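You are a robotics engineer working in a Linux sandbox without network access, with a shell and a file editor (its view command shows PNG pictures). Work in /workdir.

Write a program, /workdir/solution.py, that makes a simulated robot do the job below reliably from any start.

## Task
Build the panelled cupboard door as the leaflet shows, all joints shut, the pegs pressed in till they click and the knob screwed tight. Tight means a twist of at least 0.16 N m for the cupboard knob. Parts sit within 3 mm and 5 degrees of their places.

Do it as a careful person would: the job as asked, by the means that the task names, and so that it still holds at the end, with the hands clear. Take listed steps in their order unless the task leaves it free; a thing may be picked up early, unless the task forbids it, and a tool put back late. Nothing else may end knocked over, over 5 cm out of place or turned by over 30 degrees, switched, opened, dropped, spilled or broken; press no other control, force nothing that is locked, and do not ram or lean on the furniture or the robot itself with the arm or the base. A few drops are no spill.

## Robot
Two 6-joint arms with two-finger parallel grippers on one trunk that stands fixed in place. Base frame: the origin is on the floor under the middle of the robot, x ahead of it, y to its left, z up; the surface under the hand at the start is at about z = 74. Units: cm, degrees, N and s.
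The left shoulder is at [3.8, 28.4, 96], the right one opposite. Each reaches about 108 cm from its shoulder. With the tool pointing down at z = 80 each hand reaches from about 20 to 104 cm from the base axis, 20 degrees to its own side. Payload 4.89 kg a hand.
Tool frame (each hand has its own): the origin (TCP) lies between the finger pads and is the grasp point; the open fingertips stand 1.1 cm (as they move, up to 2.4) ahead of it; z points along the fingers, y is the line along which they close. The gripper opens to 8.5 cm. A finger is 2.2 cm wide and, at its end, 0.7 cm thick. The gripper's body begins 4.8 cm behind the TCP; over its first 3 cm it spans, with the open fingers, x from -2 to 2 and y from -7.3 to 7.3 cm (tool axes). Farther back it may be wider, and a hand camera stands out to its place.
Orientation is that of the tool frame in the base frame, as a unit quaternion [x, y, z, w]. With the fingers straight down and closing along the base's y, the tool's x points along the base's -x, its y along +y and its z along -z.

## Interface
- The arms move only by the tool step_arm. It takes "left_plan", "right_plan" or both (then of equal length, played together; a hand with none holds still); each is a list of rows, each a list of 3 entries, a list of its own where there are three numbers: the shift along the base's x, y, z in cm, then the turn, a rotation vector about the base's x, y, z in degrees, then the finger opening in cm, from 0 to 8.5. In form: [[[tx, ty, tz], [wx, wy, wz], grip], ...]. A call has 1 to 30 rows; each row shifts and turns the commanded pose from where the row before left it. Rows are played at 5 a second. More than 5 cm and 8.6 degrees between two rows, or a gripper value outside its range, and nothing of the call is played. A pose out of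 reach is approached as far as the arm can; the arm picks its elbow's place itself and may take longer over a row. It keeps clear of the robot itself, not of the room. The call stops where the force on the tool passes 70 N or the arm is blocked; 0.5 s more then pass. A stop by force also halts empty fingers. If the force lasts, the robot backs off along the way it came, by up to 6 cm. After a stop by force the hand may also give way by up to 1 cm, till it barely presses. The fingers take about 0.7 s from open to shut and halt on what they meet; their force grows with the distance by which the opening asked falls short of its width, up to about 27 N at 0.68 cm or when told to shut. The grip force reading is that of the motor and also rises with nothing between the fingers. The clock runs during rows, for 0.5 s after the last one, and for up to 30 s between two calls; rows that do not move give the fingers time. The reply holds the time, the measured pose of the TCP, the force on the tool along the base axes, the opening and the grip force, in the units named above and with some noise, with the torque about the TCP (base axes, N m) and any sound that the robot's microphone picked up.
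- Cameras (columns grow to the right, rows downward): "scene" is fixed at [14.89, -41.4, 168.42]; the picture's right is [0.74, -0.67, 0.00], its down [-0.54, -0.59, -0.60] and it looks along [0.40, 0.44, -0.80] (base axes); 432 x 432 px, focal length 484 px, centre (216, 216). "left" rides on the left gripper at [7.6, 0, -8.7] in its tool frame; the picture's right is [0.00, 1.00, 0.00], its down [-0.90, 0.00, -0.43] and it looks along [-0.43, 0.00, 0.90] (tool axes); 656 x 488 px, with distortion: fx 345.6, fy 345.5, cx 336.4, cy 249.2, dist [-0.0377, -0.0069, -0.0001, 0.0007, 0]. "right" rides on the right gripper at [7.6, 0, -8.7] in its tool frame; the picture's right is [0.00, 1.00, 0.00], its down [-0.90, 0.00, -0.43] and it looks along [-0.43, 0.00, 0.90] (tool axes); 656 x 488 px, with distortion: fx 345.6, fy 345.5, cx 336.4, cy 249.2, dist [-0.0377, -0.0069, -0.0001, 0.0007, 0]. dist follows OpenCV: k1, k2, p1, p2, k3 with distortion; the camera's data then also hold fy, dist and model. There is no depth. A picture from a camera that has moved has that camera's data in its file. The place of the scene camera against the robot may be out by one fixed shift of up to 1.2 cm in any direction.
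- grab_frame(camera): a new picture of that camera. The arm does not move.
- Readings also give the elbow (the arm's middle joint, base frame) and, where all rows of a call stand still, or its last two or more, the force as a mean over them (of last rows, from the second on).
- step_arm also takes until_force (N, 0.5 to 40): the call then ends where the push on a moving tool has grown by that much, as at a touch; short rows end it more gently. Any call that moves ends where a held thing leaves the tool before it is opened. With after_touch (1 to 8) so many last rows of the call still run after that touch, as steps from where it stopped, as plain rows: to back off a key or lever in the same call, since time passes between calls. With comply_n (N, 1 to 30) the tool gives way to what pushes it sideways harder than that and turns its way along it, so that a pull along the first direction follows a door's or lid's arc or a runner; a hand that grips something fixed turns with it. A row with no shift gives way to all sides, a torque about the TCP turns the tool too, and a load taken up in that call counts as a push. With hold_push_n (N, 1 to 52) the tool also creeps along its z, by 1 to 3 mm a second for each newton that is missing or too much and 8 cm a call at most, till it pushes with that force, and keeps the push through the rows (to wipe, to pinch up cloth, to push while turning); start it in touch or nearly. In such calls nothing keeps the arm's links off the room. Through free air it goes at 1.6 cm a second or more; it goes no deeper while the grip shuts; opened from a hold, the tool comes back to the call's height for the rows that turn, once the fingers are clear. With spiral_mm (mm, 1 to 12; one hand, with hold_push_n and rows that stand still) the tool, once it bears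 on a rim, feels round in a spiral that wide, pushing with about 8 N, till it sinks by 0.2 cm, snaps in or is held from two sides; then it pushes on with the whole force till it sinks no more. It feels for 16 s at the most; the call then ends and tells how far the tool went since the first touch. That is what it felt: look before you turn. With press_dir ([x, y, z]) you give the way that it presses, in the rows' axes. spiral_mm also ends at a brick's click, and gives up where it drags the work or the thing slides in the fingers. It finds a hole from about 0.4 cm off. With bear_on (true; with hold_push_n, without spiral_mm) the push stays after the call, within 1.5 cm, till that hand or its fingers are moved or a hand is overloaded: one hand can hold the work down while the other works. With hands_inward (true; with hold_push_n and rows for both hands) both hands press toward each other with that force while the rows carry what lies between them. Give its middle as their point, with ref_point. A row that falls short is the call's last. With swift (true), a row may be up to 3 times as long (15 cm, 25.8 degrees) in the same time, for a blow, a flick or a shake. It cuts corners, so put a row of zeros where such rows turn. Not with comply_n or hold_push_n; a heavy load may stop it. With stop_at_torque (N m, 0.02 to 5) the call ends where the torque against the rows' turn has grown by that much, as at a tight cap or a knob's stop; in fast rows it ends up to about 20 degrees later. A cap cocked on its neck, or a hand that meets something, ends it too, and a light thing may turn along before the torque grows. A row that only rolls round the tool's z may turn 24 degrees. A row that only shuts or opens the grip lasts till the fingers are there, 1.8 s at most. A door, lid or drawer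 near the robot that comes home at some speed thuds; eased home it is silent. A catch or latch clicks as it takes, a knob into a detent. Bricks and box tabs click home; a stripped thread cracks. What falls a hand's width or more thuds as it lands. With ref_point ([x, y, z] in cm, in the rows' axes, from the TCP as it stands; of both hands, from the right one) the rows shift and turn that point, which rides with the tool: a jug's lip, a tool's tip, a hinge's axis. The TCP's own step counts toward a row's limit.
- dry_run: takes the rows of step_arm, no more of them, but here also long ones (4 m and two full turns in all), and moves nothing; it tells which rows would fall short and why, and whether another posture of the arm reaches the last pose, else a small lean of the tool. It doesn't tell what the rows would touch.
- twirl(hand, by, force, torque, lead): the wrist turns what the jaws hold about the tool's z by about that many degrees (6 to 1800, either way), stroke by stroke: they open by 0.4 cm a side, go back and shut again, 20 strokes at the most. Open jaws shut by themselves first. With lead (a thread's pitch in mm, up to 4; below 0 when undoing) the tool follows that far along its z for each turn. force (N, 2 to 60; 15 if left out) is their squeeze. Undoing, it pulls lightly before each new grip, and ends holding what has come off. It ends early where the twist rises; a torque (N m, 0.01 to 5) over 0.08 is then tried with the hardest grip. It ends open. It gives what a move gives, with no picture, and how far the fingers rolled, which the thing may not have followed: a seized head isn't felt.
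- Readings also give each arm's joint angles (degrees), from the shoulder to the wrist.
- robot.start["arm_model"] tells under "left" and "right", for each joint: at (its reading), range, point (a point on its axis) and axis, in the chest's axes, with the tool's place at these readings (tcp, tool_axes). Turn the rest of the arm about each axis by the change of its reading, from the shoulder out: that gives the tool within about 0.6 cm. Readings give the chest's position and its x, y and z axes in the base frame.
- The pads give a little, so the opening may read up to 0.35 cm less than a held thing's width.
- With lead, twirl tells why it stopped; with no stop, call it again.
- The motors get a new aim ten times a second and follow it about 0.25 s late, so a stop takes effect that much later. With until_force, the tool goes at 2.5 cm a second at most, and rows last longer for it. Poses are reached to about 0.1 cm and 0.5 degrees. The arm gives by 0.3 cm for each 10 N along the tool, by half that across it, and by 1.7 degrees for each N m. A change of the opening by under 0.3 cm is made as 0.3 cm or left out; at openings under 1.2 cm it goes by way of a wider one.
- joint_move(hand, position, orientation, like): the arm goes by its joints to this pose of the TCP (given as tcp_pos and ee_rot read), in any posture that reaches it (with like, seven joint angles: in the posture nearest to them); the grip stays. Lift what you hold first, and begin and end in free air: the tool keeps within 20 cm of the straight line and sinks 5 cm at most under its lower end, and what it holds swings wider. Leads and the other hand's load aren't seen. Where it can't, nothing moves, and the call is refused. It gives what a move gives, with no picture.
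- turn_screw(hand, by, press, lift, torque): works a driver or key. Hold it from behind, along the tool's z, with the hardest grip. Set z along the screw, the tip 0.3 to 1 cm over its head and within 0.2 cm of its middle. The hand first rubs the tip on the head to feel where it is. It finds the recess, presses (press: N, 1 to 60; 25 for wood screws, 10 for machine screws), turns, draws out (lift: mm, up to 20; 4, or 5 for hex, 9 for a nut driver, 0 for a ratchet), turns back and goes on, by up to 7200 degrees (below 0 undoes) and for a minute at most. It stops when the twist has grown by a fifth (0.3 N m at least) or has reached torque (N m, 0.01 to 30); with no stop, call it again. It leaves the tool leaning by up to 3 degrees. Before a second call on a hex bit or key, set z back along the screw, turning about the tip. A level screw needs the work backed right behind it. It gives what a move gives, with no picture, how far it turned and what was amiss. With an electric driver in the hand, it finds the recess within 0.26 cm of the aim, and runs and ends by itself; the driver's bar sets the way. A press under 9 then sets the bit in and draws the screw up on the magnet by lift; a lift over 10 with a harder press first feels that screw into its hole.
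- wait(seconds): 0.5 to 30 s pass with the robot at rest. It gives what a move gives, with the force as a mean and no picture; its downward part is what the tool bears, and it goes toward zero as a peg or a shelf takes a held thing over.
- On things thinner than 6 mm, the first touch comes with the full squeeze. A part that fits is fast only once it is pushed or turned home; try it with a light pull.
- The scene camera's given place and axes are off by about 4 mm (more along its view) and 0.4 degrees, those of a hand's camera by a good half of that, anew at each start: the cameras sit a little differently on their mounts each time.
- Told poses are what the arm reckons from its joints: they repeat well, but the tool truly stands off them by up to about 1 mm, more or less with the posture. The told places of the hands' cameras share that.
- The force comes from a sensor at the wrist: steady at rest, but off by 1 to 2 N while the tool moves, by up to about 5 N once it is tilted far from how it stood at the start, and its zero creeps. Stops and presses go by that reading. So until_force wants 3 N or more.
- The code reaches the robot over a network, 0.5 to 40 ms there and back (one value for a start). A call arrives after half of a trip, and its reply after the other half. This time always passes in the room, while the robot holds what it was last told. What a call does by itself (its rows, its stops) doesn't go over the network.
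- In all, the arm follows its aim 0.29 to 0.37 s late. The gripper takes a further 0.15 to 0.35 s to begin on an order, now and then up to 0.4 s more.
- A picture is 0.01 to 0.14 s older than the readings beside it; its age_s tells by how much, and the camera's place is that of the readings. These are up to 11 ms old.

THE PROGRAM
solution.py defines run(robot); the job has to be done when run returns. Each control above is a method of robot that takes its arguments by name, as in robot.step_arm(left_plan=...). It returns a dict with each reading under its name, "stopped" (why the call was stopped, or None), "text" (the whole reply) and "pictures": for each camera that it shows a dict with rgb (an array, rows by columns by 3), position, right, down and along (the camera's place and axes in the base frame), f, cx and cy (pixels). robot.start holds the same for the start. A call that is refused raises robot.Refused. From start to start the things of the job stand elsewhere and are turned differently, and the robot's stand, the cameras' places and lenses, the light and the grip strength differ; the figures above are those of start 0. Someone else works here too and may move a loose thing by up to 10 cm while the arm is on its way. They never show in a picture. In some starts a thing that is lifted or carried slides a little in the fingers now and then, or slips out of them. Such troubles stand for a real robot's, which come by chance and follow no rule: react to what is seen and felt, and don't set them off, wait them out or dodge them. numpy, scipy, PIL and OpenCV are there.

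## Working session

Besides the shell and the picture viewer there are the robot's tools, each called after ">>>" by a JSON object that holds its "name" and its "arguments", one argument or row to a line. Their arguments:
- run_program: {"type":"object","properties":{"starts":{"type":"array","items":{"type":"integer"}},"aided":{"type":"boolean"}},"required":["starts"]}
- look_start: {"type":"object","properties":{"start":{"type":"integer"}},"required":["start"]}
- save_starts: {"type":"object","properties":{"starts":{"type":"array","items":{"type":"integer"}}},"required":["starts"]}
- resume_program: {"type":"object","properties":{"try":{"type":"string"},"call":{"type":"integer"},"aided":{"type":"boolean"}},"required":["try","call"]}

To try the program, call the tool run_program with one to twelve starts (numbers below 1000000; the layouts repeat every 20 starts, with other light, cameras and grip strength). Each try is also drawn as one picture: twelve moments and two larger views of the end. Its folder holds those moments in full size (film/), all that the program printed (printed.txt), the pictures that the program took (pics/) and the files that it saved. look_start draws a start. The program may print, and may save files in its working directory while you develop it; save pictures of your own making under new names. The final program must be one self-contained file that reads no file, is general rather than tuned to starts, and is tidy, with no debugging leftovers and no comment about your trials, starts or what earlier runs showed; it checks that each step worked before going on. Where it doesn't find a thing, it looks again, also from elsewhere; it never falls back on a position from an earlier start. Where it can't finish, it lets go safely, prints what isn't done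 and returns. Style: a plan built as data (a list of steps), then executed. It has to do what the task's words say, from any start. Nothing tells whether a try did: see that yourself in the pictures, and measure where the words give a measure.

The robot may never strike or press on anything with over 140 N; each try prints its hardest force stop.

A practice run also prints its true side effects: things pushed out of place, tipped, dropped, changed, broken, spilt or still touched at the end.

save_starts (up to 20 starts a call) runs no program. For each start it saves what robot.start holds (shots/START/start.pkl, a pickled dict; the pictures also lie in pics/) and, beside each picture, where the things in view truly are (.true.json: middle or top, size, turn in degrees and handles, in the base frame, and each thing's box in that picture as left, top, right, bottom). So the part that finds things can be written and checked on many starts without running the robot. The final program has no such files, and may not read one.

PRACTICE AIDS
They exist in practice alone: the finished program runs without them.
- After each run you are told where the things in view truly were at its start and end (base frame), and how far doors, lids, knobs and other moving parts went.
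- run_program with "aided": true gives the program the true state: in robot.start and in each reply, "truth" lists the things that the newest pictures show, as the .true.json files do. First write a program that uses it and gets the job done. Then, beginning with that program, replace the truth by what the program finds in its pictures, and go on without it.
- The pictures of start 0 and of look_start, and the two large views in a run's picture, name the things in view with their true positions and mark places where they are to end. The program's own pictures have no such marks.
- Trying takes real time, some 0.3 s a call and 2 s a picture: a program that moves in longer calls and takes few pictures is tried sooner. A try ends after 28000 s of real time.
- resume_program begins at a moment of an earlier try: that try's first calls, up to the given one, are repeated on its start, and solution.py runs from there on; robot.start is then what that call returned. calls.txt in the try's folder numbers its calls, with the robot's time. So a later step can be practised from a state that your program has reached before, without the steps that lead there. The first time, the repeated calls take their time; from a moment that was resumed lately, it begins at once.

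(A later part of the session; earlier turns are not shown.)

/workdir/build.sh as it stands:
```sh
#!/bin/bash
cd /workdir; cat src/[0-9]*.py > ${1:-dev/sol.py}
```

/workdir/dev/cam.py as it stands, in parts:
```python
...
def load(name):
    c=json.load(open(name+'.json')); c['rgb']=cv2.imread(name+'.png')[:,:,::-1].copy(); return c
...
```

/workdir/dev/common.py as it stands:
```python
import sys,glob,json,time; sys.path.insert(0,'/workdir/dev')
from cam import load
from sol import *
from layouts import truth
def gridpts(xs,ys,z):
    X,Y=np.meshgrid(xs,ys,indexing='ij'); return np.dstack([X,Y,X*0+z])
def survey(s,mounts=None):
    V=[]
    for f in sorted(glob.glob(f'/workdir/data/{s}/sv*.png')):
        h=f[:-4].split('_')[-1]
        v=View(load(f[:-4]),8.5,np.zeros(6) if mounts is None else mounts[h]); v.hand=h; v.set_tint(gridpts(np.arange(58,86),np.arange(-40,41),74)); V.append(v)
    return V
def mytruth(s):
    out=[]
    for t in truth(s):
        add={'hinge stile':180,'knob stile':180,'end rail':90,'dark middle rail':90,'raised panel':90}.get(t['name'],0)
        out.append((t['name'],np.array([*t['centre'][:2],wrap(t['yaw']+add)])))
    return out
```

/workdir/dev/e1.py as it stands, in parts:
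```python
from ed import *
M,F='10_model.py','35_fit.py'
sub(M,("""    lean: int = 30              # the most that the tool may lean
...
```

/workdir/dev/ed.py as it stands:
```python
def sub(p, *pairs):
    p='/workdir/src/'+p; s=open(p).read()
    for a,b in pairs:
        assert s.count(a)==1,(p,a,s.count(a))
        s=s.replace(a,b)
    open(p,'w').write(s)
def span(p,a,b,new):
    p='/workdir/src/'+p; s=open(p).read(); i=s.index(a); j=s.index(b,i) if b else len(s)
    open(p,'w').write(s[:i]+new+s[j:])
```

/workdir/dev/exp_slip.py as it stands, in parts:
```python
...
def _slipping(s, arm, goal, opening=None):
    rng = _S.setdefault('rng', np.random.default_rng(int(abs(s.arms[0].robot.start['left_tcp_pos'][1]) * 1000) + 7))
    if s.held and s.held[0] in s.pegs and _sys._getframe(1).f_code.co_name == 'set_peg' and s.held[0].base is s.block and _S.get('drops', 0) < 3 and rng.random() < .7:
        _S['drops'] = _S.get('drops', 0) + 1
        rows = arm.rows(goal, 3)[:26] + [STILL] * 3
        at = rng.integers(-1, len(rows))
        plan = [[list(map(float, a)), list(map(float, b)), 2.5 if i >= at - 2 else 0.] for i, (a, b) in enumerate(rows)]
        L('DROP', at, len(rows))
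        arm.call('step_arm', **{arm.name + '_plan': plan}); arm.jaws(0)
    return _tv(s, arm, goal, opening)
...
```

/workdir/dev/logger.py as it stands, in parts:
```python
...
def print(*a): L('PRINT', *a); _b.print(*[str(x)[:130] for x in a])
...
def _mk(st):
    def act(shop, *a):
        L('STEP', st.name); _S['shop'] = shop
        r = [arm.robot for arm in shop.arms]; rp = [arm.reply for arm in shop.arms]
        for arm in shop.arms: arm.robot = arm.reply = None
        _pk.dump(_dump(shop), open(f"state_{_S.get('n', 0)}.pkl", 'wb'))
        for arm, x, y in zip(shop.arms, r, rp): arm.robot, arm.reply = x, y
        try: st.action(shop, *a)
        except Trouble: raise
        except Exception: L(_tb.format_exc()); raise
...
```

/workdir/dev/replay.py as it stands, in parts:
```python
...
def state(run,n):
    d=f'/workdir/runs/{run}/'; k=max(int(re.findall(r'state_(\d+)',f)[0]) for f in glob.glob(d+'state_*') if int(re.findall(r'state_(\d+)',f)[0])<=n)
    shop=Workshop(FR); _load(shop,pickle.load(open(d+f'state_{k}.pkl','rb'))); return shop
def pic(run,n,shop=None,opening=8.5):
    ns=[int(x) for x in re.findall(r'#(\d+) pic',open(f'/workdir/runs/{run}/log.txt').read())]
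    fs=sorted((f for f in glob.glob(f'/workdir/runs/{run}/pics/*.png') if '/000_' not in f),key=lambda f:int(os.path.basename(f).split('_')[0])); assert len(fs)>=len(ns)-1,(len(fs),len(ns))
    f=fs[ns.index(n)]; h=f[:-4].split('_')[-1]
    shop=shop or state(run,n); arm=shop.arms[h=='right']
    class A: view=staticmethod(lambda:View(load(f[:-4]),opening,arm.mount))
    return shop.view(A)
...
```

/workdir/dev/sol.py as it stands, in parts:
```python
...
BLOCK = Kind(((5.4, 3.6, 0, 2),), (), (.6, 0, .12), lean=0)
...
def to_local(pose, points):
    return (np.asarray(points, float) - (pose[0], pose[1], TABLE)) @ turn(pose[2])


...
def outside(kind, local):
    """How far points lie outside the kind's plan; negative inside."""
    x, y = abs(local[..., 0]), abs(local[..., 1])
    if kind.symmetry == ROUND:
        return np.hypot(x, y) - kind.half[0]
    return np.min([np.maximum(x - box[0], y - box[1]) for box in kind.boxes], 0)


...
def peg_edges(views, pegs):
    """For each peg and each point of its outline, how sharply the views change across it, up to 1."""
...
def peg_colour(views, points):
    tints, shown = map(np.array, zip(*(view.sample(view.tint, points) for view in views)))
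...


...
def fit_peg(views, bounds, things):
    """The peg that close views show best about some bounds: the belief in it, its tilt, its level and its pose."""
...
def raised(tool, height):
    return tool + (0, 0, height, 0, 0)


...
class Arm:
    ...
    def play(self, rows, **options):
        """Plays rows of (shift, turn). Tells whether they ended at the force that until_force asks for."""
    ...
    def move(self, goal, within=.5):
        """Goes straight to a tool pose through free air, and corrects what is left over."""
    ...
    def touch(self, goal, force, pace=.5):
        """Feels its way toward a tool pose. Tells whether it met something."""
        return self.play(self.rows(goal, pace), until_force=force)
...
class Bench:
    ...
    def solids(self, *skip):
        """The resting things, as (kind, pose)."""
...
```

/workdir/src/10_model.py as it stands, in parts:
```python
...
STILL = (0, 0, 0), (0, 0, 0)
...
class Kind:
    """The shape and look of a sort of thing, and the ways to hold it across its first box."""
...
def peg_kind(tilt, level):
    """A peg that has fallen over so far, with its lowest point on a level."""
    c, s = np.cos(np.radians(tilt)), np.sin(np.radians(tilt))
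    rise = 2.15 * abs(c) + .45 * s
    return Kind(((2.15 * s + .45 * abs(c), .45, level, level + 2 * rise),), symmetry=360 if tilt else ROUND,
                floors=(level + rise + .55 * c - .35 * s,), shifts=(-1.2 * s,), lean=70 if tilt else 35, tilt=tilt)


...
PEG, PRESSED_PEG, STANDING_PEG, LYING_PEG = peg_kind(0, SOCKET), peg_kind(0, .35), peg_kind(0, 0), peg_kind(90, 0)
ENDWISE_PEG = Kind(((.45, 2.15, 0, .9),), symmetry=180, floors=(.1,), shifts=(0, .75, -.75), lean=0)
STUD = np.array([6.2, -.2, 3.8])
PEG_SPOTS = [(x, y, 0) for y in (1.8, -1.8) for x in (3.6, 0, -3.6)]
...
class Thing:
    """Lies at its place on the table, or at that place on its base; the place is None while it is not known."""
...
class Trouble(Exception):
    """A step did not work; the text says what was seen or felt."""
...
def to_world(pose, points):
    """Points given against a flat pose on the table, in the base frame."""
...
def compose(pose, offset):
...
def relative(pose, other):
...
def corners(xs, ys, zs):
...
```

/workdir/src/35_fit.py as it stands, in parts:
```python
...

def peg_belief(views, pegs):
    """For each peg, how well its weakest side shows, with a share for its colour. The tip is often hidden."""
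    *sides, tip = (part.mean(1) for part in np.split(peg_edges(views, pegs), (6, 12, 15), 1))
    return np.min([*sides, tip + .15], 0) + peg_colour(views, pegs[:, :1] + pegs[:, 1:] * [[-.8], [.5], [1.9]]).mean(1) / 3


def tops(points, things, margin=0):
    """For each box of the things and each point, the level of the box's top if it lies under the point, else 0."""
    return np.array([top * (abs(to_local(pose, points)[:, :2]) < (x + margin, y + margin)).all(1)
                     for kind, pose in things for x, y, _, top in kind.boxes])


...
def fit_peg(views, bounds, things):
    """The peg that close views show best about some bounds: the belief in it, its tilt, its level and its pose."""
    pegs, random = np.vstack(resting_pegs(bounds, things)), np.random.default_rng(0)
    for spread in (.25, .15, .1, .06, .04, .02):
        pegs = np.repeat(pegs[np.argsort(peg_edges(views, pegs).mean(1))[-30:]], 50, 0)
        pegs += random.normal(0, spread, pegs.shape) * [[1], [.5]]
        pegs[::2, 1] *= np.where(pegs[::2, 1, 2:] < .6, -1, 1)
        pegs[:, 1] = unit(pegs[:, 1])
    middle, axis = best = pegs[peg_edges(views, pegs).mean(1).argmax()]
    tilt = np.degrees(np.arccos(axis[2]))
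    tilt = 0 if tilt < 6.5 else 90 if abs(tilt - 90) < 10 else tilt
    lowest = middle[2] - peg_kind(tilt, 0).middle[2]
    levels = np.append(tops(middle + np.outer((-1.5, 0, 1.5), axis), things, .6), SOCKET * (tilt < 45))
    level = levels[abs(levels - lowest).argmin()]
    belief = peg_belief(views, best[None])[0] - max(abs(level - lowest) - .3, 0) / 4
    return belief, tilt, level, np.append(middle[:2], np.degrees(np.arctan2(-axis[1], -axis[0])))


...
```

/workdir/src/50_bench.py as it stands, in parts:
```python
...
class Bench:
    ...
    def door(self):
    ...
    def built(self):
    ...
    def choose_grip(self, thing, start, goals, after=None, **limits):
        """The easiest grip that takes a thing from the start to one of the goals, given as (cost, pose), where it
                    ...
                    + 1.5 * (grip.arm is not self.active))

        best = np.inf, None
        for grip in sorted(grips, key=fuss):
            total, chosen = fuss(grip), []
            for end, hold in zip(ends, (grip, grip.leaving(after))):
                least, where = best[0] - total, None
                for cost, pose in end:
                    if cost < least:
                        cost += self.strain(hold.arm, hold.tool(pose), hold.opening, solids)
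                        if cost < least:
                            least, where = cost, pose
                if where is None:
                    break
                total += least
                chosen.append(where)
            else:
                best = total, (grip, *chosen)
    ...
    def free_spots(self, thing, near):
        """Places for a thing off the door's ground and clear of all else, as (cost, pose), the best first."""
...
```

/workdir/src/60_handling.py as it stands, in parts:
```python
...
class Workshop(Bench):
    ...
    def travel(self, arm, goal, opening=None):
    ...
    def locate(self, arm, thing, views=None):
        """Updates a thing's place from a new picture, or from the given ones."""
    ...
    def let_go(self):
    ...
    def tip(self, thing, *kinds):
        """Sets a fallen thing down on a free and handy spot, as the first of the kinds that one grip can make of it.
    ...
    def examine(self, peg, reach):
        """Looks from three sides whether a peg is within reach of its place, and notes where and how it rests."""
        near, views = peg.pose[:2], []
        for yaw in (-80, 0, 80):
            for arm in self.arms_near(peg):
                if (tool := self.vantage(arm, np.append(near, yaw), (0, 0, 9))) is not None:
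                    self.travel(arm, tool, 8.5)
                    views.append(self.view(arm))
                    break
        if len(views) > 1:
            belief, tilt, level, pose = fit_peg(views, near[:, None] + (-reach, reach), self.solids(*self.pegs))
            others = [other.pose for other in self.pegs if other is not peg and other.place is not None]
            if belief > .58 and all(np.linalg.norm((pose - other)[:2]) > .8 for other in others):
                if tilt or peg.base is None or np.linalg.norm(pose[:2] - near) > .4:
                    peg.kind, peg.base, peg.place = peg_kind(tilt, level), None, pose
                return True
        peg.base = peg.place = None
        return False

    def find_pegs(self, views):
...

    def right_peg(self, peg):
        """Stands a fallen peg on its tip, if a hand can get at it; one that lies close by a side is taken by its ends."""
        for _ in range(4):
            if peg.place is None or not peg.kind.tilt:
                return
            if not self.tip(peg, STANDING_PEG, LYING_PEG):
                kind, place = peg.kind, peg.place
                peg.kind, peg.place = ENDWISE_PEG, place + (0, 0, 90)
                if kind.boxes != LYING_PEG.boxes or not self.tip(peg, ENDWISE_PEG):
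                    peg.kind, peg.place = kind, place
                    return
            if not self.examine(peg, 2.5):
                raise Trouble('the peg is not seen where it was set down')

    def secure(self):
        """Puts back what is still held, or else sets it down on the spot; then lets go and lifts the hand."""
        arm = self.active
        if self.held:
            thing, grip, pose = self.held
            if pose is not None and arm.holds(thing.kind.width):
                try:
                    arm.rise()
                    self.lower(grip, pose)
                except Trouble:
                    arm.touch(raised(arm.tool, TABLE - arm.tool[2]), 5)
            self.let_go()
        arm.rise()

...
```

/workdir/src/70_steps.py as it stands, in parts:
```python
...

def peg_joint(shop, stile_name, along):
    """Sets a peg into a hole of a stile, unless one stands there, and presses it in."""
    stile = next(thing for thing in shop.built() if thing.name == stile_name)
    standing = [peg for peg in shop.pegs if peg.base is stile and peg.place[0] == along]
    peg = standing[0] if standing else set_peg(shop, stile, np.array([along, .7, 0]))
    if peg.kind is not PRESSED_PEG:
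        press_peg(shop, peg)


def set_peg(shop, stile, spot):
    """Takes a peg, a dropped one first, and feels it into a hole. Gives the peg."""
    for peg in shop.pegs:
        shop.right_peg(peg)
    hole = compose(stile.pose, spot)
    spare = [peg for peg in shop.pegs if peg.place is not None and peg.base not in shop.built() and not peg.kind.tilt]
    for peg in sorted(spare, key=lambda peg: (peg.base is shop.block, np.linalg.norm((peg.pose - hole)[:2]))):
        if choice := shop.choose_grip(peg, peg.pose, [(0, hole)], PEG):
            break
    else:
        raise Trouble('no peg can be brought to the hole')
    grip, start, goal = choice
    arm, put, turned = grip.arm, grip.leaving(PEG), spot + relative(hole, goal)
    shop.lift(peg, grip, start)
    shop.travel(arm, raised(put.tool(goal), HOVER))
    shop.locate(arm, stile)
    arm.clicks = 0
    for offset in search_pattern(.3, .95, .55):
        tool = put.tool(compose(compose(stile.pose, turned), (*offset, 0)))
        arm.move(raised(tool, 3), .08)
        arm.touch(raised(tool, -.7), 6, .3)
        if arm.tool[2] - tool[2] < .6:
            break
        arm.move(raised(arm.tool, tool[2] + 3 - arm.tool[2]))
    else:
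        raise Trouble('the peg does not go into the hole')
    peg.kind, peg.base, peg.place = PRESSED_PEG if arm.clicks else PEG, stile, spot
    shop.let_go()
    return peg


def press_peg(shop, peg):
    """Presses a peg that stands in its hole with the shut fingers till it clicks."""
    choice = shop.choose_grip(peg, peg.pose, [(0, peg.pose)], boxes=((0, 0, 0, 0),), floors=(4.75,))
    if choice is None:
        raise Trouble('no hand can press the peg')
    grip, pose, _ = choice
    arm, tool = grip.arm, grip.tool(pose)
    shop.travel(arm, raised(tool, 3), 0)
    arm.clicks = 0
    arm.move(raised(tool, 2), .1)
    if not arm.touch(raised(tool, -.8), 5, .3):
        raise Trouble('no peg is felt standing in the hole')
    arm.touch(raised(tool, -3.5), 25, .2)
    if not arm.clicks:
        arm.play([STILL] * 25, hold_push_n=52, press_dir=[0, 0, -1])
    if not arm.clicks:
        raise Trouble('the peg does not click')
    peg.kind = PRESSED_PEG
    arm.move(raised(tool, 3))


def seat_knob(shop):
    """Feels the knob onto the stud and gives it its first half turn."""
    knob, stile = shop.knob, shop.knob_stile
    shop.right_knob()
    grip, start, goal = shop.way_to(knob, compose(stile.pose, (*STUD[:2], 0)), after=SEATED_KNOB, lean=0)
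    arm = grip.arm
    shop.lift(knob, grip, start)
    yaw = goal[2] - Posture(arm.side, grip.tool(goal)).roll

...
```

```bash
cd /workdir; cat dev/replay.py dev/t_pegdata.py | head -80; ls runs/031_start66/pics | head -5; ls runs/031_start66 | head -20
```

```text
import sys,os,json,pickle,glob,re; sys.path.insert(0,'/workdir/dev')
from cam import load
from sol import *
import sol
np.set_printoptions(suppress=True,linewidth=200,precision=2)
src=open('/workdir/dev/logger.py').read(); exec(src[src.index('def _load'):src.index('PLAN = [_mk')])
class FR: start={}
def state(run,n):
    d=f'/workdir/runs/{run}/'; k=max(int(re.findall(r'state_(\d+)',f)[0]) for f in glob.glob(d+'state_*') if int(re.findall(r'state_(\d+)',f)[0])<=n)
    shop=Workshop(FR); _load(shop,pickle.load(open(d+f'state_{k}.pkl','rb'))); return shop
def pic(run,n,shop=None,opening=8.5):
    ns=[int(x) for x in re.findall(r'#(\d+) pic',open(f'/workdir/runs/{run}/log.txt').read())]
    fs=sorted((f for f in glob.glob(f'/workdir/runs/{run}/pics/*.png') if '/000_' not in f),key=lambda f:int(os.path.basename(f).split('_')[0])); assert len(fs)>=len(ns)-1,(len(fs),len(ns))
    f=fs[ns.index(n)]; h=f[:-4].split('_')[-1]
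    shop=shop or state(run,n); arm=shop.arms[h=='right']
    class A: view=staticmethod(lambda:View(load(f[:-4]),opening,arm.mount))
    return shop.view(A)
def draw(v,kind,pose,others=(),scale=2):
    im=cv2.resize(v.rgb[:,:,::-1].astype(np.uint8),None,fx=scale,fy=scale,interpolation=cv2.INTER_CUBIC)
    m=cv2.resize(v.open_pixels,None,fx=scale,fy=scale); im[m==0]=im[m==0]//2+np.uint8([60,0,0])
    for e in edges_in([v],kind,pose,others,0):
        e.lock(); ok=(abs(e.misfit(pose))<1.5)&(e.weight>.2)
        for p,o in zip(v.project(e.points),ok): cv2.circle(im,tuple(int(x) for x in (p+.5)*scale),1,(0,255,0) if o else (0,0,255),-1)
    return im
from replay import *
import ast
RUNS={'023_start40':354,'024_start41':300,'025_start42':320,'026_start43':320,'027_start44':316,'028_start45':272,'029_start52':326,'030_start58':265}
def data(run):
    """shop, survey views, [(truth, close views)], [(hover view, truths)]"""
    shop=state('022_'+run[4:],RUNS[run]); lines=open(f'/workdir/runs/{run}/log.txt').read().split('\n')
    fs=sorted((f for f in glob.glob(f'/workdir/runs/{run}/pics/*.png') if '/000_' not in f),key=lambda f:int(os.path.basename(f).split('_')[0]))
    npic=sum(' pic ' in l for l in lines); fs=fs[-npic:]; k=-1; survey=[]; pegs=[]; hov=[]
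    def view(f):
        arm=shop.arms[f[:-4].endswith('right')]
        class A: view=staticmethod(lambda:View(load(f[:-4]),8.5,arm.mount))
        return shop.view(A)
    for l in lines:
        if ' pic ' in l: k+=1
        if 'TRUTH survey' in l: v=view(fs[k]); v.hide(shop.leaflet.points); survey.append(v)
        if 'TRUTH hover' in l: hov.append((view(fs[k]),ast.literal_eval(l[l.index('[('):])))
        if ' PEG ' in l:
            m=re.search(r'PEG (\[.*?\]) (\S+) (\S+)',l); pegs.append(((np.array(ast.literal_eval(m[1])),float(m[2]),float(m[3])),[]))
        if 'TRUTH close' in l: pegs[-1][1].append(view(fs[k]))
        m=re.search(r'measure (hinge stile|knob stile|peg block|knob) .* -> (\[.*?\])',l)
        if m and (m[1]=='knob' or not survey):
            next(t for t in shop.things if t.name==m[1]).place=np.array(ast.literal_eval(m[2]))
    return shop,survey,pegs,hov
if __name__=='__main__':
    ims=[]
    for run in RUNS:
        shop,survey,pegs,hov=data(run)
        for (c,yaw,tilt),views in pegs:
            if tilt==0 and c[2]<77: continue
            v=views[len(views)//2]; u=v.project(c[None])[0]
            im=cv2.resize(cv2.getRectSubPix(v.rgb[:,:,::-1].astype(np.uint8),(120,120),tuple(map(float,u))),(200,200),interpolation=cv2.INTER_CUBIC)
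            cv2.putText(im,f'{run[9:]} t{tilt:.0f} z{c[2]-74:.1f} n{len(views)}',(2,12),0,.45,(0,160,0),2); ims.append(im)
    ims+=[ims[0]*0]*(-len(ims)%8)
    cv2.imwrite('/workdir/view/a.png',np.vstack([np.hstack(ims[i:i+8]) for i in range(0,len(ims),8)]))
000_left.json
000_left.png
000_right.json
000_right.png
000_scene.json
calls.txt
film
film.png
log.txt
pics
printed.txt
solution.py
state_0.pkl
state_113.pkl
state_154.pkl
state_19.pkl
state_193.pkl
state_219.pkl
state_245.pkl
state_273.pkl
state_274.pkl
state_347.pkl
state_35.pkl
state_365.pkl
state_431.pkl
```

```bash
cd /workdir; export OMP_NUM_THREADS=1; ./build.sh; cat > dev/t_pegcomp.py <<'E'
from replay import *
def events(run):
    lines=open(f'/workdir/runs/{run}/log.txt').read().split('\n'); pics=[]; seen=set()
    for l in lines:
        m=re.search(r'#(\d+) pic',l)
        if m: pics.append(int(m[1]))
        m=re.search(r'fitpeg (\d) \[(\S+), (\S+)\] belief (\S+) tilt (\S+) level (\S+) \[(\S+), (\S+), \S+\] err \[(\S+), (\S+)\] z (\S+) tilt (\S+)',l)
        if m:
            n,x,y,b,t,lv,px,py,ex,ey,z,tt=map(float,m.groups()); yield pics[-int(n):],np.array([x,y]),b,np.hypot(ex,ey)<.7,np.array([px-ex,py-ey,z]),tt
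if __name__=='__main__':
  out=[]
  for s in sys.argv[2:]:
    run=f'031_start{s}'; seen=[]
    for ns,near,b,true,c,tt in events(run):
        if sum(np.hypot(*(near-p))<.5 and t==true for p,t in seen)>=2 or b<.3: continue
        seen.append((near,true))
        shop=state(run,ns[0]); V=[pic(run,n,shop) for n in ns]
        inblock=outside(BLOCK,to_local(shop.block.pose,np.append(near,74)))<0
        got=[]; pb=sol.peg_belief
        sol.peg_belief=lambda v,p:(got.append(p),pb(v,p))[1]
        r=.4 if inblock else 1.5
        res=sol.fit_peg(V,near[:,None]+(-r,r),shop.solids(*shop.pegs)); sol.peg_belief=pb; p=got[0]
        E=np.array([peg_edges([v],p)[0]*1.3 for v in V]); C=np.array([peg_colour([v],p[:, :1] + p[:, 1:] * [[-.8], [.5], [1.9]])[0]*1.3 for v in V])
        out.append(dict(run=run,ns=ns,true=true and np.hypot(*(p[0,0]-c)[:2])<.7,res=res,p=p,E=E,C=C,tt=tt,inblock=inblock))
  pickle.dump(out,open(sys.argv[1],'wb'))
E
(python3 dev/t_pegcomp.py data/pc1.pkl 60 61 62 63 64 66 & python3 dev/t_pegcomp.py data/pc2.pkl 67 69 70 71 72 79; wait); python3 - <<'E'
import pickle,numpy as np
np.set_printoptions(precision=2,suppress=True,linewidth=200)
D=pickle.load(open('data/pc1.pkl','rb'))+pickle.load(open('data/pc2.pkl','rb')); print(len(D))
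def show(d):
    P=[p.mean(1) for p in np.split(d['E'],(6,12,15),1)]
    print(d['run'][9:],int(d['true']),f"b{d['res'][0]:.2f} t{d['res'][1]:.0f} l{d['res'][2]:.1f}",'parts',np.array([p.mean() for p in P]),'views',d['E'].mean(1),'col',d['C'].mean(0))
for d in sorted([d for d in D if d['true']],key=lambda d:d['res'][0])[:12]: show(d)
for d in sorted([d for d in D if not d['true']],key=lambda d:-d['res'][0])[:14]: show(d)
E
```

```text
258
71 1 b0.58 t7 l0.8 parts [0.51 0.44 0.6  0.27] views [0.47 0.35 0.56] col [0.43 0.55 0.86]
67 1 b0.61 t0 l0.8 parts [0.71 0.74 0.47 0.72] views [0.66 0.76 0.62] col [0.5  0.59 0.7 ]
79 1 b0.62 t0 l2.7 parts [0.66 0.76 0.53 0.64] views [0.71 0.72 0.58] col [0.31 0.3  0.76]
63 1 b0.64 t0 l0.8 parts [0.72 0.62 0.82 0.35] views [0.69 0.67 0.55] col [0.3  0.41 0.95]
79 1 b0.65 t0 l0.8 parts [0.68 0.67 0.56 0.53] views [0.6  0.72 0.58] col [0.26 0.35 0.76]
70 1 b0.66 t0 l2.7 parts [0.72 0.73 0.83 0.33] views [0.82 0.84 0.38] col [0.52 0.59 0.91]
72 1 b0.67 t0 l0.8 parts [0.62 0.54 0.57 0.6 ] views [0.53 0.72 0.5 ] col [0.48 0.58 0.69]
69 1 b0.68 t0 l0.8 parts [0.6  0.67 0.85 0.54] views [0.58 0.7  0.67] col [0.33 0.35 0.65]
61 1 b0.68 t0 l0.8 parts [0.67 0.69 0.54 0.61] views [0.61 0.71 0.61] col [0.48 0.51 0.91]
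67 1 b0.68 t90 l0.0 parts [0.91 0.78 0.66 0.85] views [0.67 0.9  0.87] col [0.27 0.25 0.34]
79 1 b0.69 t0 l0.8 parts [0.73 0.58 0.79 0.54] views [0.66 0.79 0.51] col [0.44 0.41 0.75]
70 1 b0.69 t90 l2.0 parts [0.81 0.67 0.48 0.47] views [0.65 0.66 0.64] col [0.83 0.87 0.85]
60 0 b0.71 t25 l0.8 parts [0.55 0.54 0.77 0.38] views [0.8  0.36 0.51] col [0.65 0.62 0.9 ]
60 0 b0.69 t23 l0.8 parts [0.51 0.59 0.72 0.45] views [0.81 0.45 0.41] col [0.7 0.7 0.9]
69 0 b0.56 t22 l0.8 parts [0.56 0.55 0.64 0.61] views [0.38 0.89 0.46] col [0.01 0.2  0.37]
62 0 b0.55 t90 l0.0 parts [0.61 0.94 0.6  0.45] views [0.62 0.83 0.63] col [0. 0. 0.]
72 0 b0.55 t22 l0.8 parts [0.6  0.53 0.55 0.7 ] views [0.45 0.9  0.41] col [0.01 0.25 0.34]
60 0 b0.53 t23 l0.8 parts [0.52 0.53 0.59 0.55] views [0.35 0.87 0.4 ] col [0.   0.21 0.36]
66 0 b0.53 t22 l0.8 parts [0.53 0.52 0.61 0.75] views [0.39 0.86 0.48] col [0.   0.21 0.38]
71 0 b0.53 t23 l0.8 parts [0.54 0.56 0.55 0.62] views [0.48 0.91 0.3 ] col [0.01 0.12 0.17]
72 0 b0.52 t21 l0.8 parts [0.57 0.53 0.51 0.66] views [0.35 0.89 0.43] col [0.01 0.24 0.36]
71 0 b0.52 t90 l2.0 parts [0.37 0.4  0.53 0.48] views [0.46 0.32 0.49] col [0.62 0.57 0.64]
64 0 b0.52 t70 l2.0 parts [0.42 0.46 0.48 0.53] views [0.47 0.33 0.59] col [0.59 0.57 0.77]
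60 0 b0.51 t90 l2.0 parts [0.37 0.4  0.54 0.6 ] views [0.44 0.41 0.49] col [0.6  0.52 0.65]
63 0 b0.51 t24 l0.8 parts [0.52 0.55 0.65 0.65] views [0.32 0.88 0.52] col [0.01 0.15 0.24]
66 0 b0.51 t24 l0.8 parts [0.51 0.52 0.51 0.66] views [0.32 0.9  0.41] col [0.   0.22 0.21]
```

```bash
cd /workdir; python3 - <<'E'
import pickle,numpy as np
np.set_printoptions(precision=2,suppress=True,linewidth=200)
D=pickle.load(open('data/pc1.pkl','rb'))+pickle.load(open('data/pc2.pkl','rb'))
def parts(E): return np.array([p.mean(-1) for p in np.split(E,(6,12,15),-1)])
def bel(E,C,w,tp=.15): P=parts(E); P[3]+=tp; return P.min(0)+C.mean(-1)*w
def base(d,w): return bel(d['E'].sum(0)/3.3,d['C'].sum(0)/3.3,w)
F={}
for w in (1/3,.5,.7):
    F[f'mean{w:.2f}']=lambda d,w=w:base(d,w)
    F[f'medview{w:.2f}']=lambda d,w=w:np.median(bel(d['E'],d['C'],w))
    F[f'minview{w:.2f}']=lambda d,w=w:np.min(bel(d['E'],d['C'],w))
    F[f'medpt{w:.2f}']=lambda d,w=w:bel(np.median(d['E'],0),np.median(d['C'],0),w)
    F[f'flanks{w:.2f}']=lambda d,w=w:(lambda P:min(P[0],P[1],(P[2]+P[3])/2+.1))(parts(d['E'].mean(0)))+d['C'].mean()*w
    F[f'allmed{w:.2f}']=lambda d,w=w:np.median(d['E'].mean(1))+d['C'].mean()*w
    F[f'mix{w:.2f}']=lambda d,w=w:(np.median(d['E'].mean(1))+base(d,0))/2+d['C'].mean()*w
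for k,f in F.items():
    v=[(f(d)-(base(d,1/3)-d['res'][0]),d['true']) for d in D]
    T=np.sort([a for a,t in v if t]); N=np.sort([a for a,t in v if not t])[::-1]
    print(f'{k:12}',T[:7],N[:8])
E
```

```text
mean0.33     [0.58 0.61 0.62 0.64 0.65 0.66 0.67] [0.71 0.69 0.56 0.55 0.55 0.53 0.53 0.53]
medview0.33  [0.51 0.53 0.54 0.56 0.56 0.59 0.59] [0.68 0.62 0.54 0.53 0.52 0.52 0.51 0.5 ]
minview0.33  [0.18 0.32 0.32 0.32 0.34 0.35 0.36] [0.53 0.53 0.48 0.45 0.45 0.44 0.43 0.43]
medpt0.33    [0.55 0.58 0.58 0.59 0.64 0.65 0.7 ] [0.76 0.74 0.59 0.57 0.55 0.53 0.52 0.51]
flanks0.33   [0.64 0.74 0.74 0.75 0.76 0.77 0.78] [0.79 0.76 0.62 0.61 0.6  0.6  0.59 0.59]
allmed0.33   [0.68 0.73 0.75 0.76 0.78 0.78 0.78] [0.83 0.79 0.75 0.73 0.71 0.71 0.71 0.71]
mix0.33      [0.64 0.7  0.71 0.74 0.75 0.75 0.75] [0.74 0.71 0.67 0.63 0.6  0.59 0.59 0.58]
mean0.50     [0.67 0.69 0.7  0.72 0.72 0.73 0.74] [0.82 0.81 0.62 0.61 0.6  0.6  0.59 0.59]
medview0.50  [0.57 0.64 0.64 0.65 0.65 0.66 0.67] [0.78 0.74 0.67 0.64 0.62 0.61 0.57 0.57]
minview0.50  [0.23 0.36 0.39 0.4  0.4  0.42 0.42] [0.65 0.62 0.6  0.55 0.52 0.52 0.51 0.51]
medpt0.50    [0.64 0.64 0.66 0.67 0.7  0.76 0.77] [0.87 0.87 0.66 0.66 0.66 0.6  0.6  0.59]
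flanks0.50   [0.74 0.82 0.83 0.83 0.84 0.87 0.88] [0.91 0.89 0.68 0.68 0.66 0.66 0.65 0.65]
allmed0.50   [0.78 0.82 0.83 0.86 0.86 0.86 0.88] [0.96 0.87 0.84 0.81 0.8  0.79 0.77 0.77]
mix0.50      [0.74 0.78 0.8  0.82 0.82 0.83 0.83] [0.86 0.84 0.79 0.7  0.69 0.68 0.68 0.64]
mean0.70     [0.77 0.78 0.78 0.8  0.81 0.82 0.82] [0.96 0.95 0.73 0.73 0.73 0.71 0.69 0.67]
medview0.70  [0.65 0.73 0.73 0.74 0.76 0.78 0.78] [0.91 0.88 0.83 0.76 0.73 0.69 0.68 0.68]
minview0.70  [0.28 0.41 0.42 0.47 0.5  0.5  0.5 ] [0.79 0.74 0.72 0.68 0.66 0.65 0.61 0.6 ]
medpt0.70    [0.71 0.72 0.77 0.78 0.79 0.84 0.87] [1.02 1.   0.81 0.8  0.77 0.71 0.7  0.69]
flanks0.70   [0.86 0.91 0.92 0.95 0.95 0.96 0.98] [1.05 1.04 0.81 0.81 0.8  0.78 0.76 0.74]
allmed0.70   [0.9  0.92 0.94 0.95 0.95 0.98 0.98] [1.11 1.02 0.99 0.94 0.92 0.89 0.88 0.88]
mix0.70      [0.86 0.87 0.91 0.91 0.92 0.92 0.92] [1.01 0.99 0.94 0.82 0.82 0.8  0.79 0.76]
```

```bash
cd /workdir/dev; export OMP_NUM_THREADS=1; cat > e2.py <<'E'
from ed import *
span('35_fit.py','def peg_belief(','def tops(','''def peg_belief(views, pegs):
    """For each peg, how well the weakest of its flanks and its pair of ends shows, with a share for its colour."""
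    *flanks, ends = (part.mean(1) for part in np.split(peg_edges(views, pegs), 3, 1))
    return np.min([*flanks, ends + .1], 0) + peg_colour(views, pegs[:, :1] + pegs[:, 1:] * [[-.8], [.5], [1.9]]).mean(1) / 2


''')
sub('35_fit.py',("90 if abs(tilt - 90) < 10","90 if abs(tilt - 90) < 15"))
E
python3 e2.py; cd ..; ./build.sh; cat dev/t_pegneg.py; python3 - <<'E'
import pickle,numpy as np
np.set_printoptions(precision=2,suppress=True,linewidth=200)
D=pickle.load(open('data/pc1.pkl','rb'))+pickle.load(open('data/pc2.pkl','rb'))
def parts(E): return np.array([p.mean(-1) for p in np.split(E,(6,12,15),-1)])
def old(d): P=parts(d['E'].sum(0)/3.3); P[3]+=.15; return P.min()+d['C'].sum(0).mean()/3.3/3
def new(d): P=parts(d['E'].sum(0)/3.3); return min(P[0],P[1],(P[2]+P[3])/2+.1)+d['C'].sum(0).mean()/3.3/2-(old(d)-d['res'][0])
print(np.sort([new(d) for d in D if d['true']])[:10],np.sort([new(d) for d in D if not d['true']])[::-1][:10])
E
```

```text
from t_pegdata import *
import time
T=[];F=[]; rng=np.random.default_rng(1); G=[]
for run in RUNS:
    shop,survey,pegs,hov=data(run); solids=shop.solids(*shop.pegs); C=np.array([p[0][0] for p in pegs])
    spots=[(to_world(shop.block.pose,(x,y,0)),.4) for x,y,_ in PEG_SPOTS]+[(c+(*rng.uniform(-5,5,2),0),1.5) for c in C for _ in range(2)]+[(c+(*rng.uniform(-.7,.7,2),0),1.2) for c in C]
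    for s,reach in spots:
        d=np.linalg.norm((C-s)[:,:2],axis=1)
        if 1<d.min()<2.6+reach or d.min()>6: continue
        views=pegs[d.argmin()][1]
        b,tilt,level,pose=fit_peg(views,s[:2,None]+(-reach,reach),solids); e=np.linalg.norm(C[:,:2]-pose[:2],axis=1); c,_,t=pegs[e.argmin()][0]
        row=[b,tilt,level,reach,e.min(),tilt-t,peg_kind(tilt,level).middle[2]-c[2],int(run[9:])]
        (F if e.min()>.6 else T).append(row)
    t0=time.time(); L=list(itertools.islice(likely_pegs(survey,shop.table+(1,-1),solids,[]),25)); hit=[]
    for p in L:
        e=np.linalg.norm(C[:,:2]-p[:2],axis=1); hit.append(('H' if pegs[e.argmin()][0][2]<45 and C[e.argmin(),2]<77.5 else 'X') if e.min()<1.2 else 'n' if e.min()<2.7 else '.')
    print(run,''.join(hit),sum(not(t<45 and c[2]<77.5) for (c,_,t),_ in pegs),f'{time.time()-t0:.0f}s')
T,F=np.array(T),np.array(F); print(len(T),len(F)); print(T[np.argsort(T[:,0])[:8]]); print(T[(T[:,4]>.2)|(abs(T[:,5])>3)|(abs(T[:,6])>.2)]); print(F[np.argsort(-F[:,0])[:8]])
[0.67 0.74 0.76 0.76 0.77 0.8  0.8  0.8  0.8  0.8 ] [0.82 0.81 0.62 0.61 0.6  0.6  0.6  0.59 0.59 0.58]
```

```bash
cd /workdir; export OMP_NUM_THREADS=1; timeout 560 python3 dev/t_pegneg.py
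```

```text
023_start40 XX.X..Xn.nH...........H.n 4 7s
024_start41 XXX.....HXn.n.H.....n.... 4 6s
025_start42 XXnH.nX.n....n......X..n. 4 8s
026_start43 XXX...H.Hnn.nn.n.....n... 3 7s
027_start44 XXHXX.....n..H..n.n.nnnn. 4 7s
028_start45 XX.X.H..n.nX.n.....n..... 4 7s
029_start52 XXn.X.HHn...H....n....... 3 5s
030_start58 XXX..HHH..........n.n.... 3 7s
73 39
[[ 0.74  0.    0.8   0.4   0.17  0.    0.05 45.  ]
 [ 0.75  0.    0.8   1.2   0.16  0.    0.05 45.  ]
 [ 0.77  0.    0.8   0.4   0.15  0.    0.05 40.  ]
 [ 0.77  0.    0.8   1.2   0.06  0.    0.05 45.  ]
 [ 0.77  0.    0.8   0.4   0.06  0.    0.05 45.  ]
 [ 0.77  0.    0.8   1.2   0.14  0.    0.05 40.  ]
 [ 0.78  0.    0.8   0.4   0.11  0.    0.05 42.  ]
 [ 0.79  0.    2.    1.2   0.08  0.    0.05 45.  ]]
[[ 1.19 90.    1.75  1.2   0.21  0.    0.   40.  ]]
[[  0.58  74.46   1.75   1.5    2.07 -15.54  -0.44  44.  ]
 [  0.55  13.33   0.8    0.4    3.76  13.33   0.1   52.  ]
 [  0.55  14.22   0.     0.4    3.74  14.22  -0.71  45.  ]
 [  0.54  23.68   0.8    0.4    3.52  23.68   0.05  52.  ]
 [  0.53  10.29   0.8    0.4    3.87 -10.71   0.1   43.  ]
 [  0.52  23.59   0.8    0.4    3.45  23.59   0.05  40.  ]
 [  0.52  11.11   0.8    0.4    3.84  11.11   0.1   44.  ]
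 [  0.51  90.     0.     1.5    5.63  90.    -2.45  45.  ]]
```

```bash
cd /workdir/dev; export OMP_NUM_THREADS=1; cat > e2.py <<'E'
from ed import *
sub('10_model.py',("""                floors=(level + rise + .55 * c - .35 * s,), shifts=(-1.2 * s,), lean=70 if tilt else 35, tilt=tilt)""",
"""                floors=(level + rise + .55 * c - .35 * s,), shifts=(0, -1.2, 1.2) if tilt == 90 else (-1.2 * s,),
                lean=70 if tilt else 35, tilt=tilt)"""))
sub('50_bench.py',("""                    if cost < least:
                        cost += self.strain""","""                    if cost < least and hold.floor > 0:
                        cost += self.strain"""))
sub('60_handling.py',("belief > .58","belief > .66"))
span('70_steps.py','def peg_joint(','def set_peg(','''def peg_joint(shop, stile_name, along):
    """Sets a peg into a hole of a stile, unless a dropped one has fallen into it, and presses it in."""
    stile = next(thing for thing in shop.built() if thing.name == stile_name)
    spot = np.array([along, .7, 0])
    for peg in shop.pegs:
        if peg.place is not None and not peg.kind.tilt and np.linalg.norm((peg.pose - compose(stile.pose, spot))[:2]) < .5:
            peg.base = peg.place = None
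    if not (any(peg.place is None for peg in shop.pegs) and press_peg(shop, stile, spot)):
        set_peg(shop, stile, spot)
        if not press_peg(shop, stile, spot):
            raise Trouble('no peg is felt standing in the hole')
    peg = next(peg for peg in shop.pegs if peg.place is None)
    peg.kind, peg.base, peg.place = PRESSED_PEG, stile, spot


''')
sub('70_steps.py',("and feels it into a hole. Gives the peg.","and feels it into a hole. Its place counts as unknown till it is pressed."),
("""    shop.locate(arm, stile)
    arm.clicks = 0
""","""    shop.locate(arm, stile)
"""),
("""    peg.kind, peg.base, peg.place = PRESSED_PEG if arm.clicks else PEG, stile, spot
    shop.let_go()
    return peg
""","""    peg.base = peg.place = None
    shop.let_go()
"""))
span('70_steps.py','def press_peg(','def seat_knob(','''def press_peg(shop, stile, spot):
    """Feels with the shut fingers whether a peg stands in a hole, and if so presses it till it clicks."""
    hole = compose(stile.pose, spot)
    choice = shop.choose_grip(Thing('peg head', PEG_HEAD), hole, [(0, hole)])
    if choice is None:
        raise Trouble('no hand can press the peg')
    grip, pose, _ = choice
    arm, tool = grip.arm, grip.tool(pose)

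    def clicked():
        return sum(arm.clicks for arm in shop.arms) > sum(peg.kind is PRESSED_PEG for peg in shop.pegs)

    shop.travel(arm, raised(tool, 3), 0)
    arm.move(raised(tool, 2), .1)
    if felt := arm.touch(raised(tool, -.8), 5, .3):
        arm.touch(raised(tool, -3.5), 25, .2)
        if not clicked():
            arm.play([STILL] * 25, hold_push_n=52, press_dir=[0, 0, -1])
        if not clicked():
            raise Trouble('the peg does not click')
    arm.move(raised(tool, 3))
    return felt


''')
sub('10_model.py',("ENDWISE_PEG = ","PEG_HEAD = replace(PEG, boxes=((0, 0, 0, 0),), floors=(4.75,))  # for the shut fingers\nENDWISE_PEG = "))
E
python3 e2.py; cd ..; ./build.sh; cat > dev/t_lying.py <<'E'
from replay import *
import time
rng=np.random.default_rng(int(sys.argv[1])); res={}
for s in sys.argv[2:]:
    run=f'031_start{s}'; n=[int(x) for x in re.findall(r'#(\d+) [^\n]*\n(?:[^#\n]*\n)*?[^\n]*STEP left peg of the hinge',open(f'/workdir/runs/{run}/log.txt').read())][0]
    shop=state(run,n); peg=shop.pegs[0]; peg.base=None
    for p in shop.pegs[1:4]: p.base=p.place=None
    k=0
    while k<8:
        peg.kind=LYING_PEG; peg.place=None; sol_=shop.solids(peg)
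        pose=np.array([*(shop.door[:2]+rng.uniform((-26,-22),(0,22))),rng.uniform(-180,180)])
        ax=to_world(pose,np.outer(np.linspace(-1.9,1.9,9),(1,0,0))); g=min(outside(kk,to_local(p,ax)).min() for kk,p in sol_)
        if not .45<g<.6: continue
        k+=1; peg.place=pose; t0=time.time()
        spots=[(0,spot*(1,1,0)) for near in corners((50,65),(-40,-25,25,40),(0,)) for _,spot in shop.free_spots(peg,near)[:1]]
        r='S' if shop.choose_grip(peg,pose,spots,STANDING_PEG) else 'L' if shop.choose_grip(peg,pose,spots,LYING_PEG) else None
        if not r:
            peg.kind,peg.place=ENDWISE_PEG,pose+(0,0,90); r='E' if shop.choose_grip(peg,peg.place,spots,ENDWISE_PEG) else '-'
        res[r]=res.get(r,0)+1
        if r=='-': print(s,relative(shop.door,pose),f'{time.time()-t0:.0f}s',flush=True)
print(res)
E
(timeout 550 python3 dev/t_lying.py 1 60 61 62 63 64 66 & timeout 550 python3 dev/t_lying.py 2 67 69 70 71 72 79; wait)
```

```text
67 [-21.47  -4.83 -95.65] 1s
67 [ -0.84 -20.96  78.66] 1s
69 [ -2.51 -16.99  -2.3 ] 1s
61 [-25.1  -21.55 -48.06] 1s
69 [-12.09 -16.75 -46.99] 1s
70 [-16.17  16.41 -37.24] 1s
70 [-21.78  -2.11 -74.76] 1s
70 [-21.69  -4.34 -77.89] 1s
62 [ -2.39  16.57 164.06] 1s
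71 [ -10.21   15.36 -170.13] 1s
62 [-21.86  -8.06 103.48] 1s
71 [-0.22 17.99 41.96] 1s
64 [ -5.01 -16.22 143.62] 1s
64 [-21.68   6.31  99.39] 1s
66 [-13.37  15.17 176.59] 1s
72 [ -21.89   -7.76 -107.76] 1s
66 [-21.51  -0.46 -80.36] 1s
79 [-12.32 -15.19 175.1 ] 1s
79 [ -1.72 -17.57 -51.82] 1s
{'L': 11, 'E': 7, 'S': 23, '-': 7}
{'L': 10, 'E': 9, 'S': 17, '-': 12}
```

```bash
cd /workdir/dev; export OMP_NUM_THREADS=1; cat > e2.py <<'E'
from ed import *
sub('10_model.py',("""ENDWISE_PEG = Kind(((.45, 2.15, 0, .9),), symmetry=180, floors=(.1,), shifts=(0, .75, -.75), lean=0)
""","""ENDWISE_PEGS = {90 + skew: Kind(((.45, 2.15, 0, .9),), symmetry=180, floors=(.1,), shifts=(0, shift, -shift), lean=0)
                for size, shift in ((0, .85), (8, .7), (16, .45), (24, .25)) for skew in (size, -size)}  # by their turn
"""))
span('60_handling.py','    def right_peg(','    def secure(','''    def right_peg(self, peg):
        """Stands a fallen peg on its tip, if a hand can get at it."""
        for _ in range(4):
            if peg.place is None or not peg.kind.tilt or not (self.tip(peg, STANDING_PEG, LYING_PEG) or self.take_endwise(peg)):
                return
            if not self.examine(peg, 2.5):
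                raise Trouble('the peg is not seen where it was set down')

    def take_endwise(self, peg):
        """Moves a peg that lies on the table close along a side, holding it by its ends. Tells whether it can."""
        kind, place = peg.kind, peg.place
        for angle, endwise in ENDWISE_PEGS.items():
            peg.kind, peg.place = endwise, place + (0, 0, angle)
            if kind.boxes == LYING_PEG.boxes and self.tip(peg, endwise):
                return True
        peg.kind, peg.place = kind, place
        return False

''')
s=open('t_lying.py').read()
s=s.replace("peg.kind,peg.place=ENDWISE_PEG,pose+(0,0,90); r='E' if shop.choose_grip(peg,peg.place,spots,ENDWISE_PEG) else '-'","""r='-'
            for a,e in ENDWISE_PEGS.items():
                peg.kind,peg.place=e,pose+(0,0,a)
                if shop.choose_grip(peg,peg.place,spots,e): r='E'; break""")
open('t_lying.py','w').write(s)
E
python3 e2.py; cd ..; ./build.sh; (timeout 550 python3 dev/t_lying.py 1 60 61 62 63 64 66 & timeout 550 python3 dev/t_lying.py 2 67 69 70 71 72 79; wait)
```

```text
69 [-12.09 -16.75 -46.99] 1s
62 [ -2.39  16.57 164.06] 1s
71 [-0.22 17.99 41.96] 1s
66 [-13.37  15.17 176.59] 1s
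79 [ -1.72 -17.57 -51.82] 1s
{'L': 10, 'E': 18, 'S': 17, '-': 3}
{'L': 11, 'E': 12, 'S': 23, '-': 2}
```

```bash
cd /workdir; sed -i 's/_S.get(.drops., 0) < 3 and rng.random() < .7/_S.get("drops", 0) < 4 and _S.get("last") != _S.get("step") and rng.random() < .8/; s/        rows = arm.rows(goal, 3)/        _S["last"] = _S.get("step"); rows = arm.rows(goal, 3)/; s/at = rng.integers(-1, len(rows))/at = rng.integers(-1, len(rows) - 1)/' dev/exp_slip.py; sed -i "s/L('STEP', st.name); _S\['shop'\] = shop/L('STEP', st.name); _S['shop'] = shop; _S['step'] = st.name/" dev/logger.py; cat dev/exp_slip.py; (python3 dev/t_plan.py 0 19); ./devbuild.sh dev/exp_slip.py; python3 -c "import solution"; rm -f log.txt
```

```text
_tv = Workshop.travel
def _slipping(s, arm, goal, opening=None):
    rng = _S.setdefault('rng', np.random.default_rng(int(abs(s.arms[0].robot.start['left_tcp_pos'][1]) * 1000) + 7))
    if s.held and s.held[0] in s.pegs and _sys._getframe(1).f_code.co_name == 'set_peg' and s.held[0].base is s.block and _S.get("drops", 0) < 4 and _S.get("last") != _S.get("step") and rng.random() < .8:
        _S['drops'] = _S.get('drops', 0) + 1
        _S["last"] = _S.get("step"); rows = arm.rows(goal, 3)[:26] + [STILL] * 3
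        at = rng.integers(-1, len(rows) - 1)
        plan = [[list(map(float, a)), list(map(float, b)), 2.5 if i >= at - 2 else 0.] for i, (a, b) in enumerate(rows)]
        L('DROP', at, len(rows))
        arm.call('step_arm', **{arm.name + '_plan': plan}); arm.jaws(0)
    return _tv(s, arm, goal, opening)
Workshop.travel = _slipping
0 bx82 u-0.0 | L Lh | L L | groove1 L L | L L | L L | L L | R Rs3.6h | Ll5 L R R R R | !route 0.2 R | | 8s
19 bx93 u0.1 | R <park end rail 37> Rl15s-2h | L <park dark rail 23> L Ls-2 | Ls-2 <park panel 58> R R | L R | L L | L R | R Rs-3.6h | Rl15 Rl5 R R R R | Rl-30 <relay knob 32> R | | 10s
```

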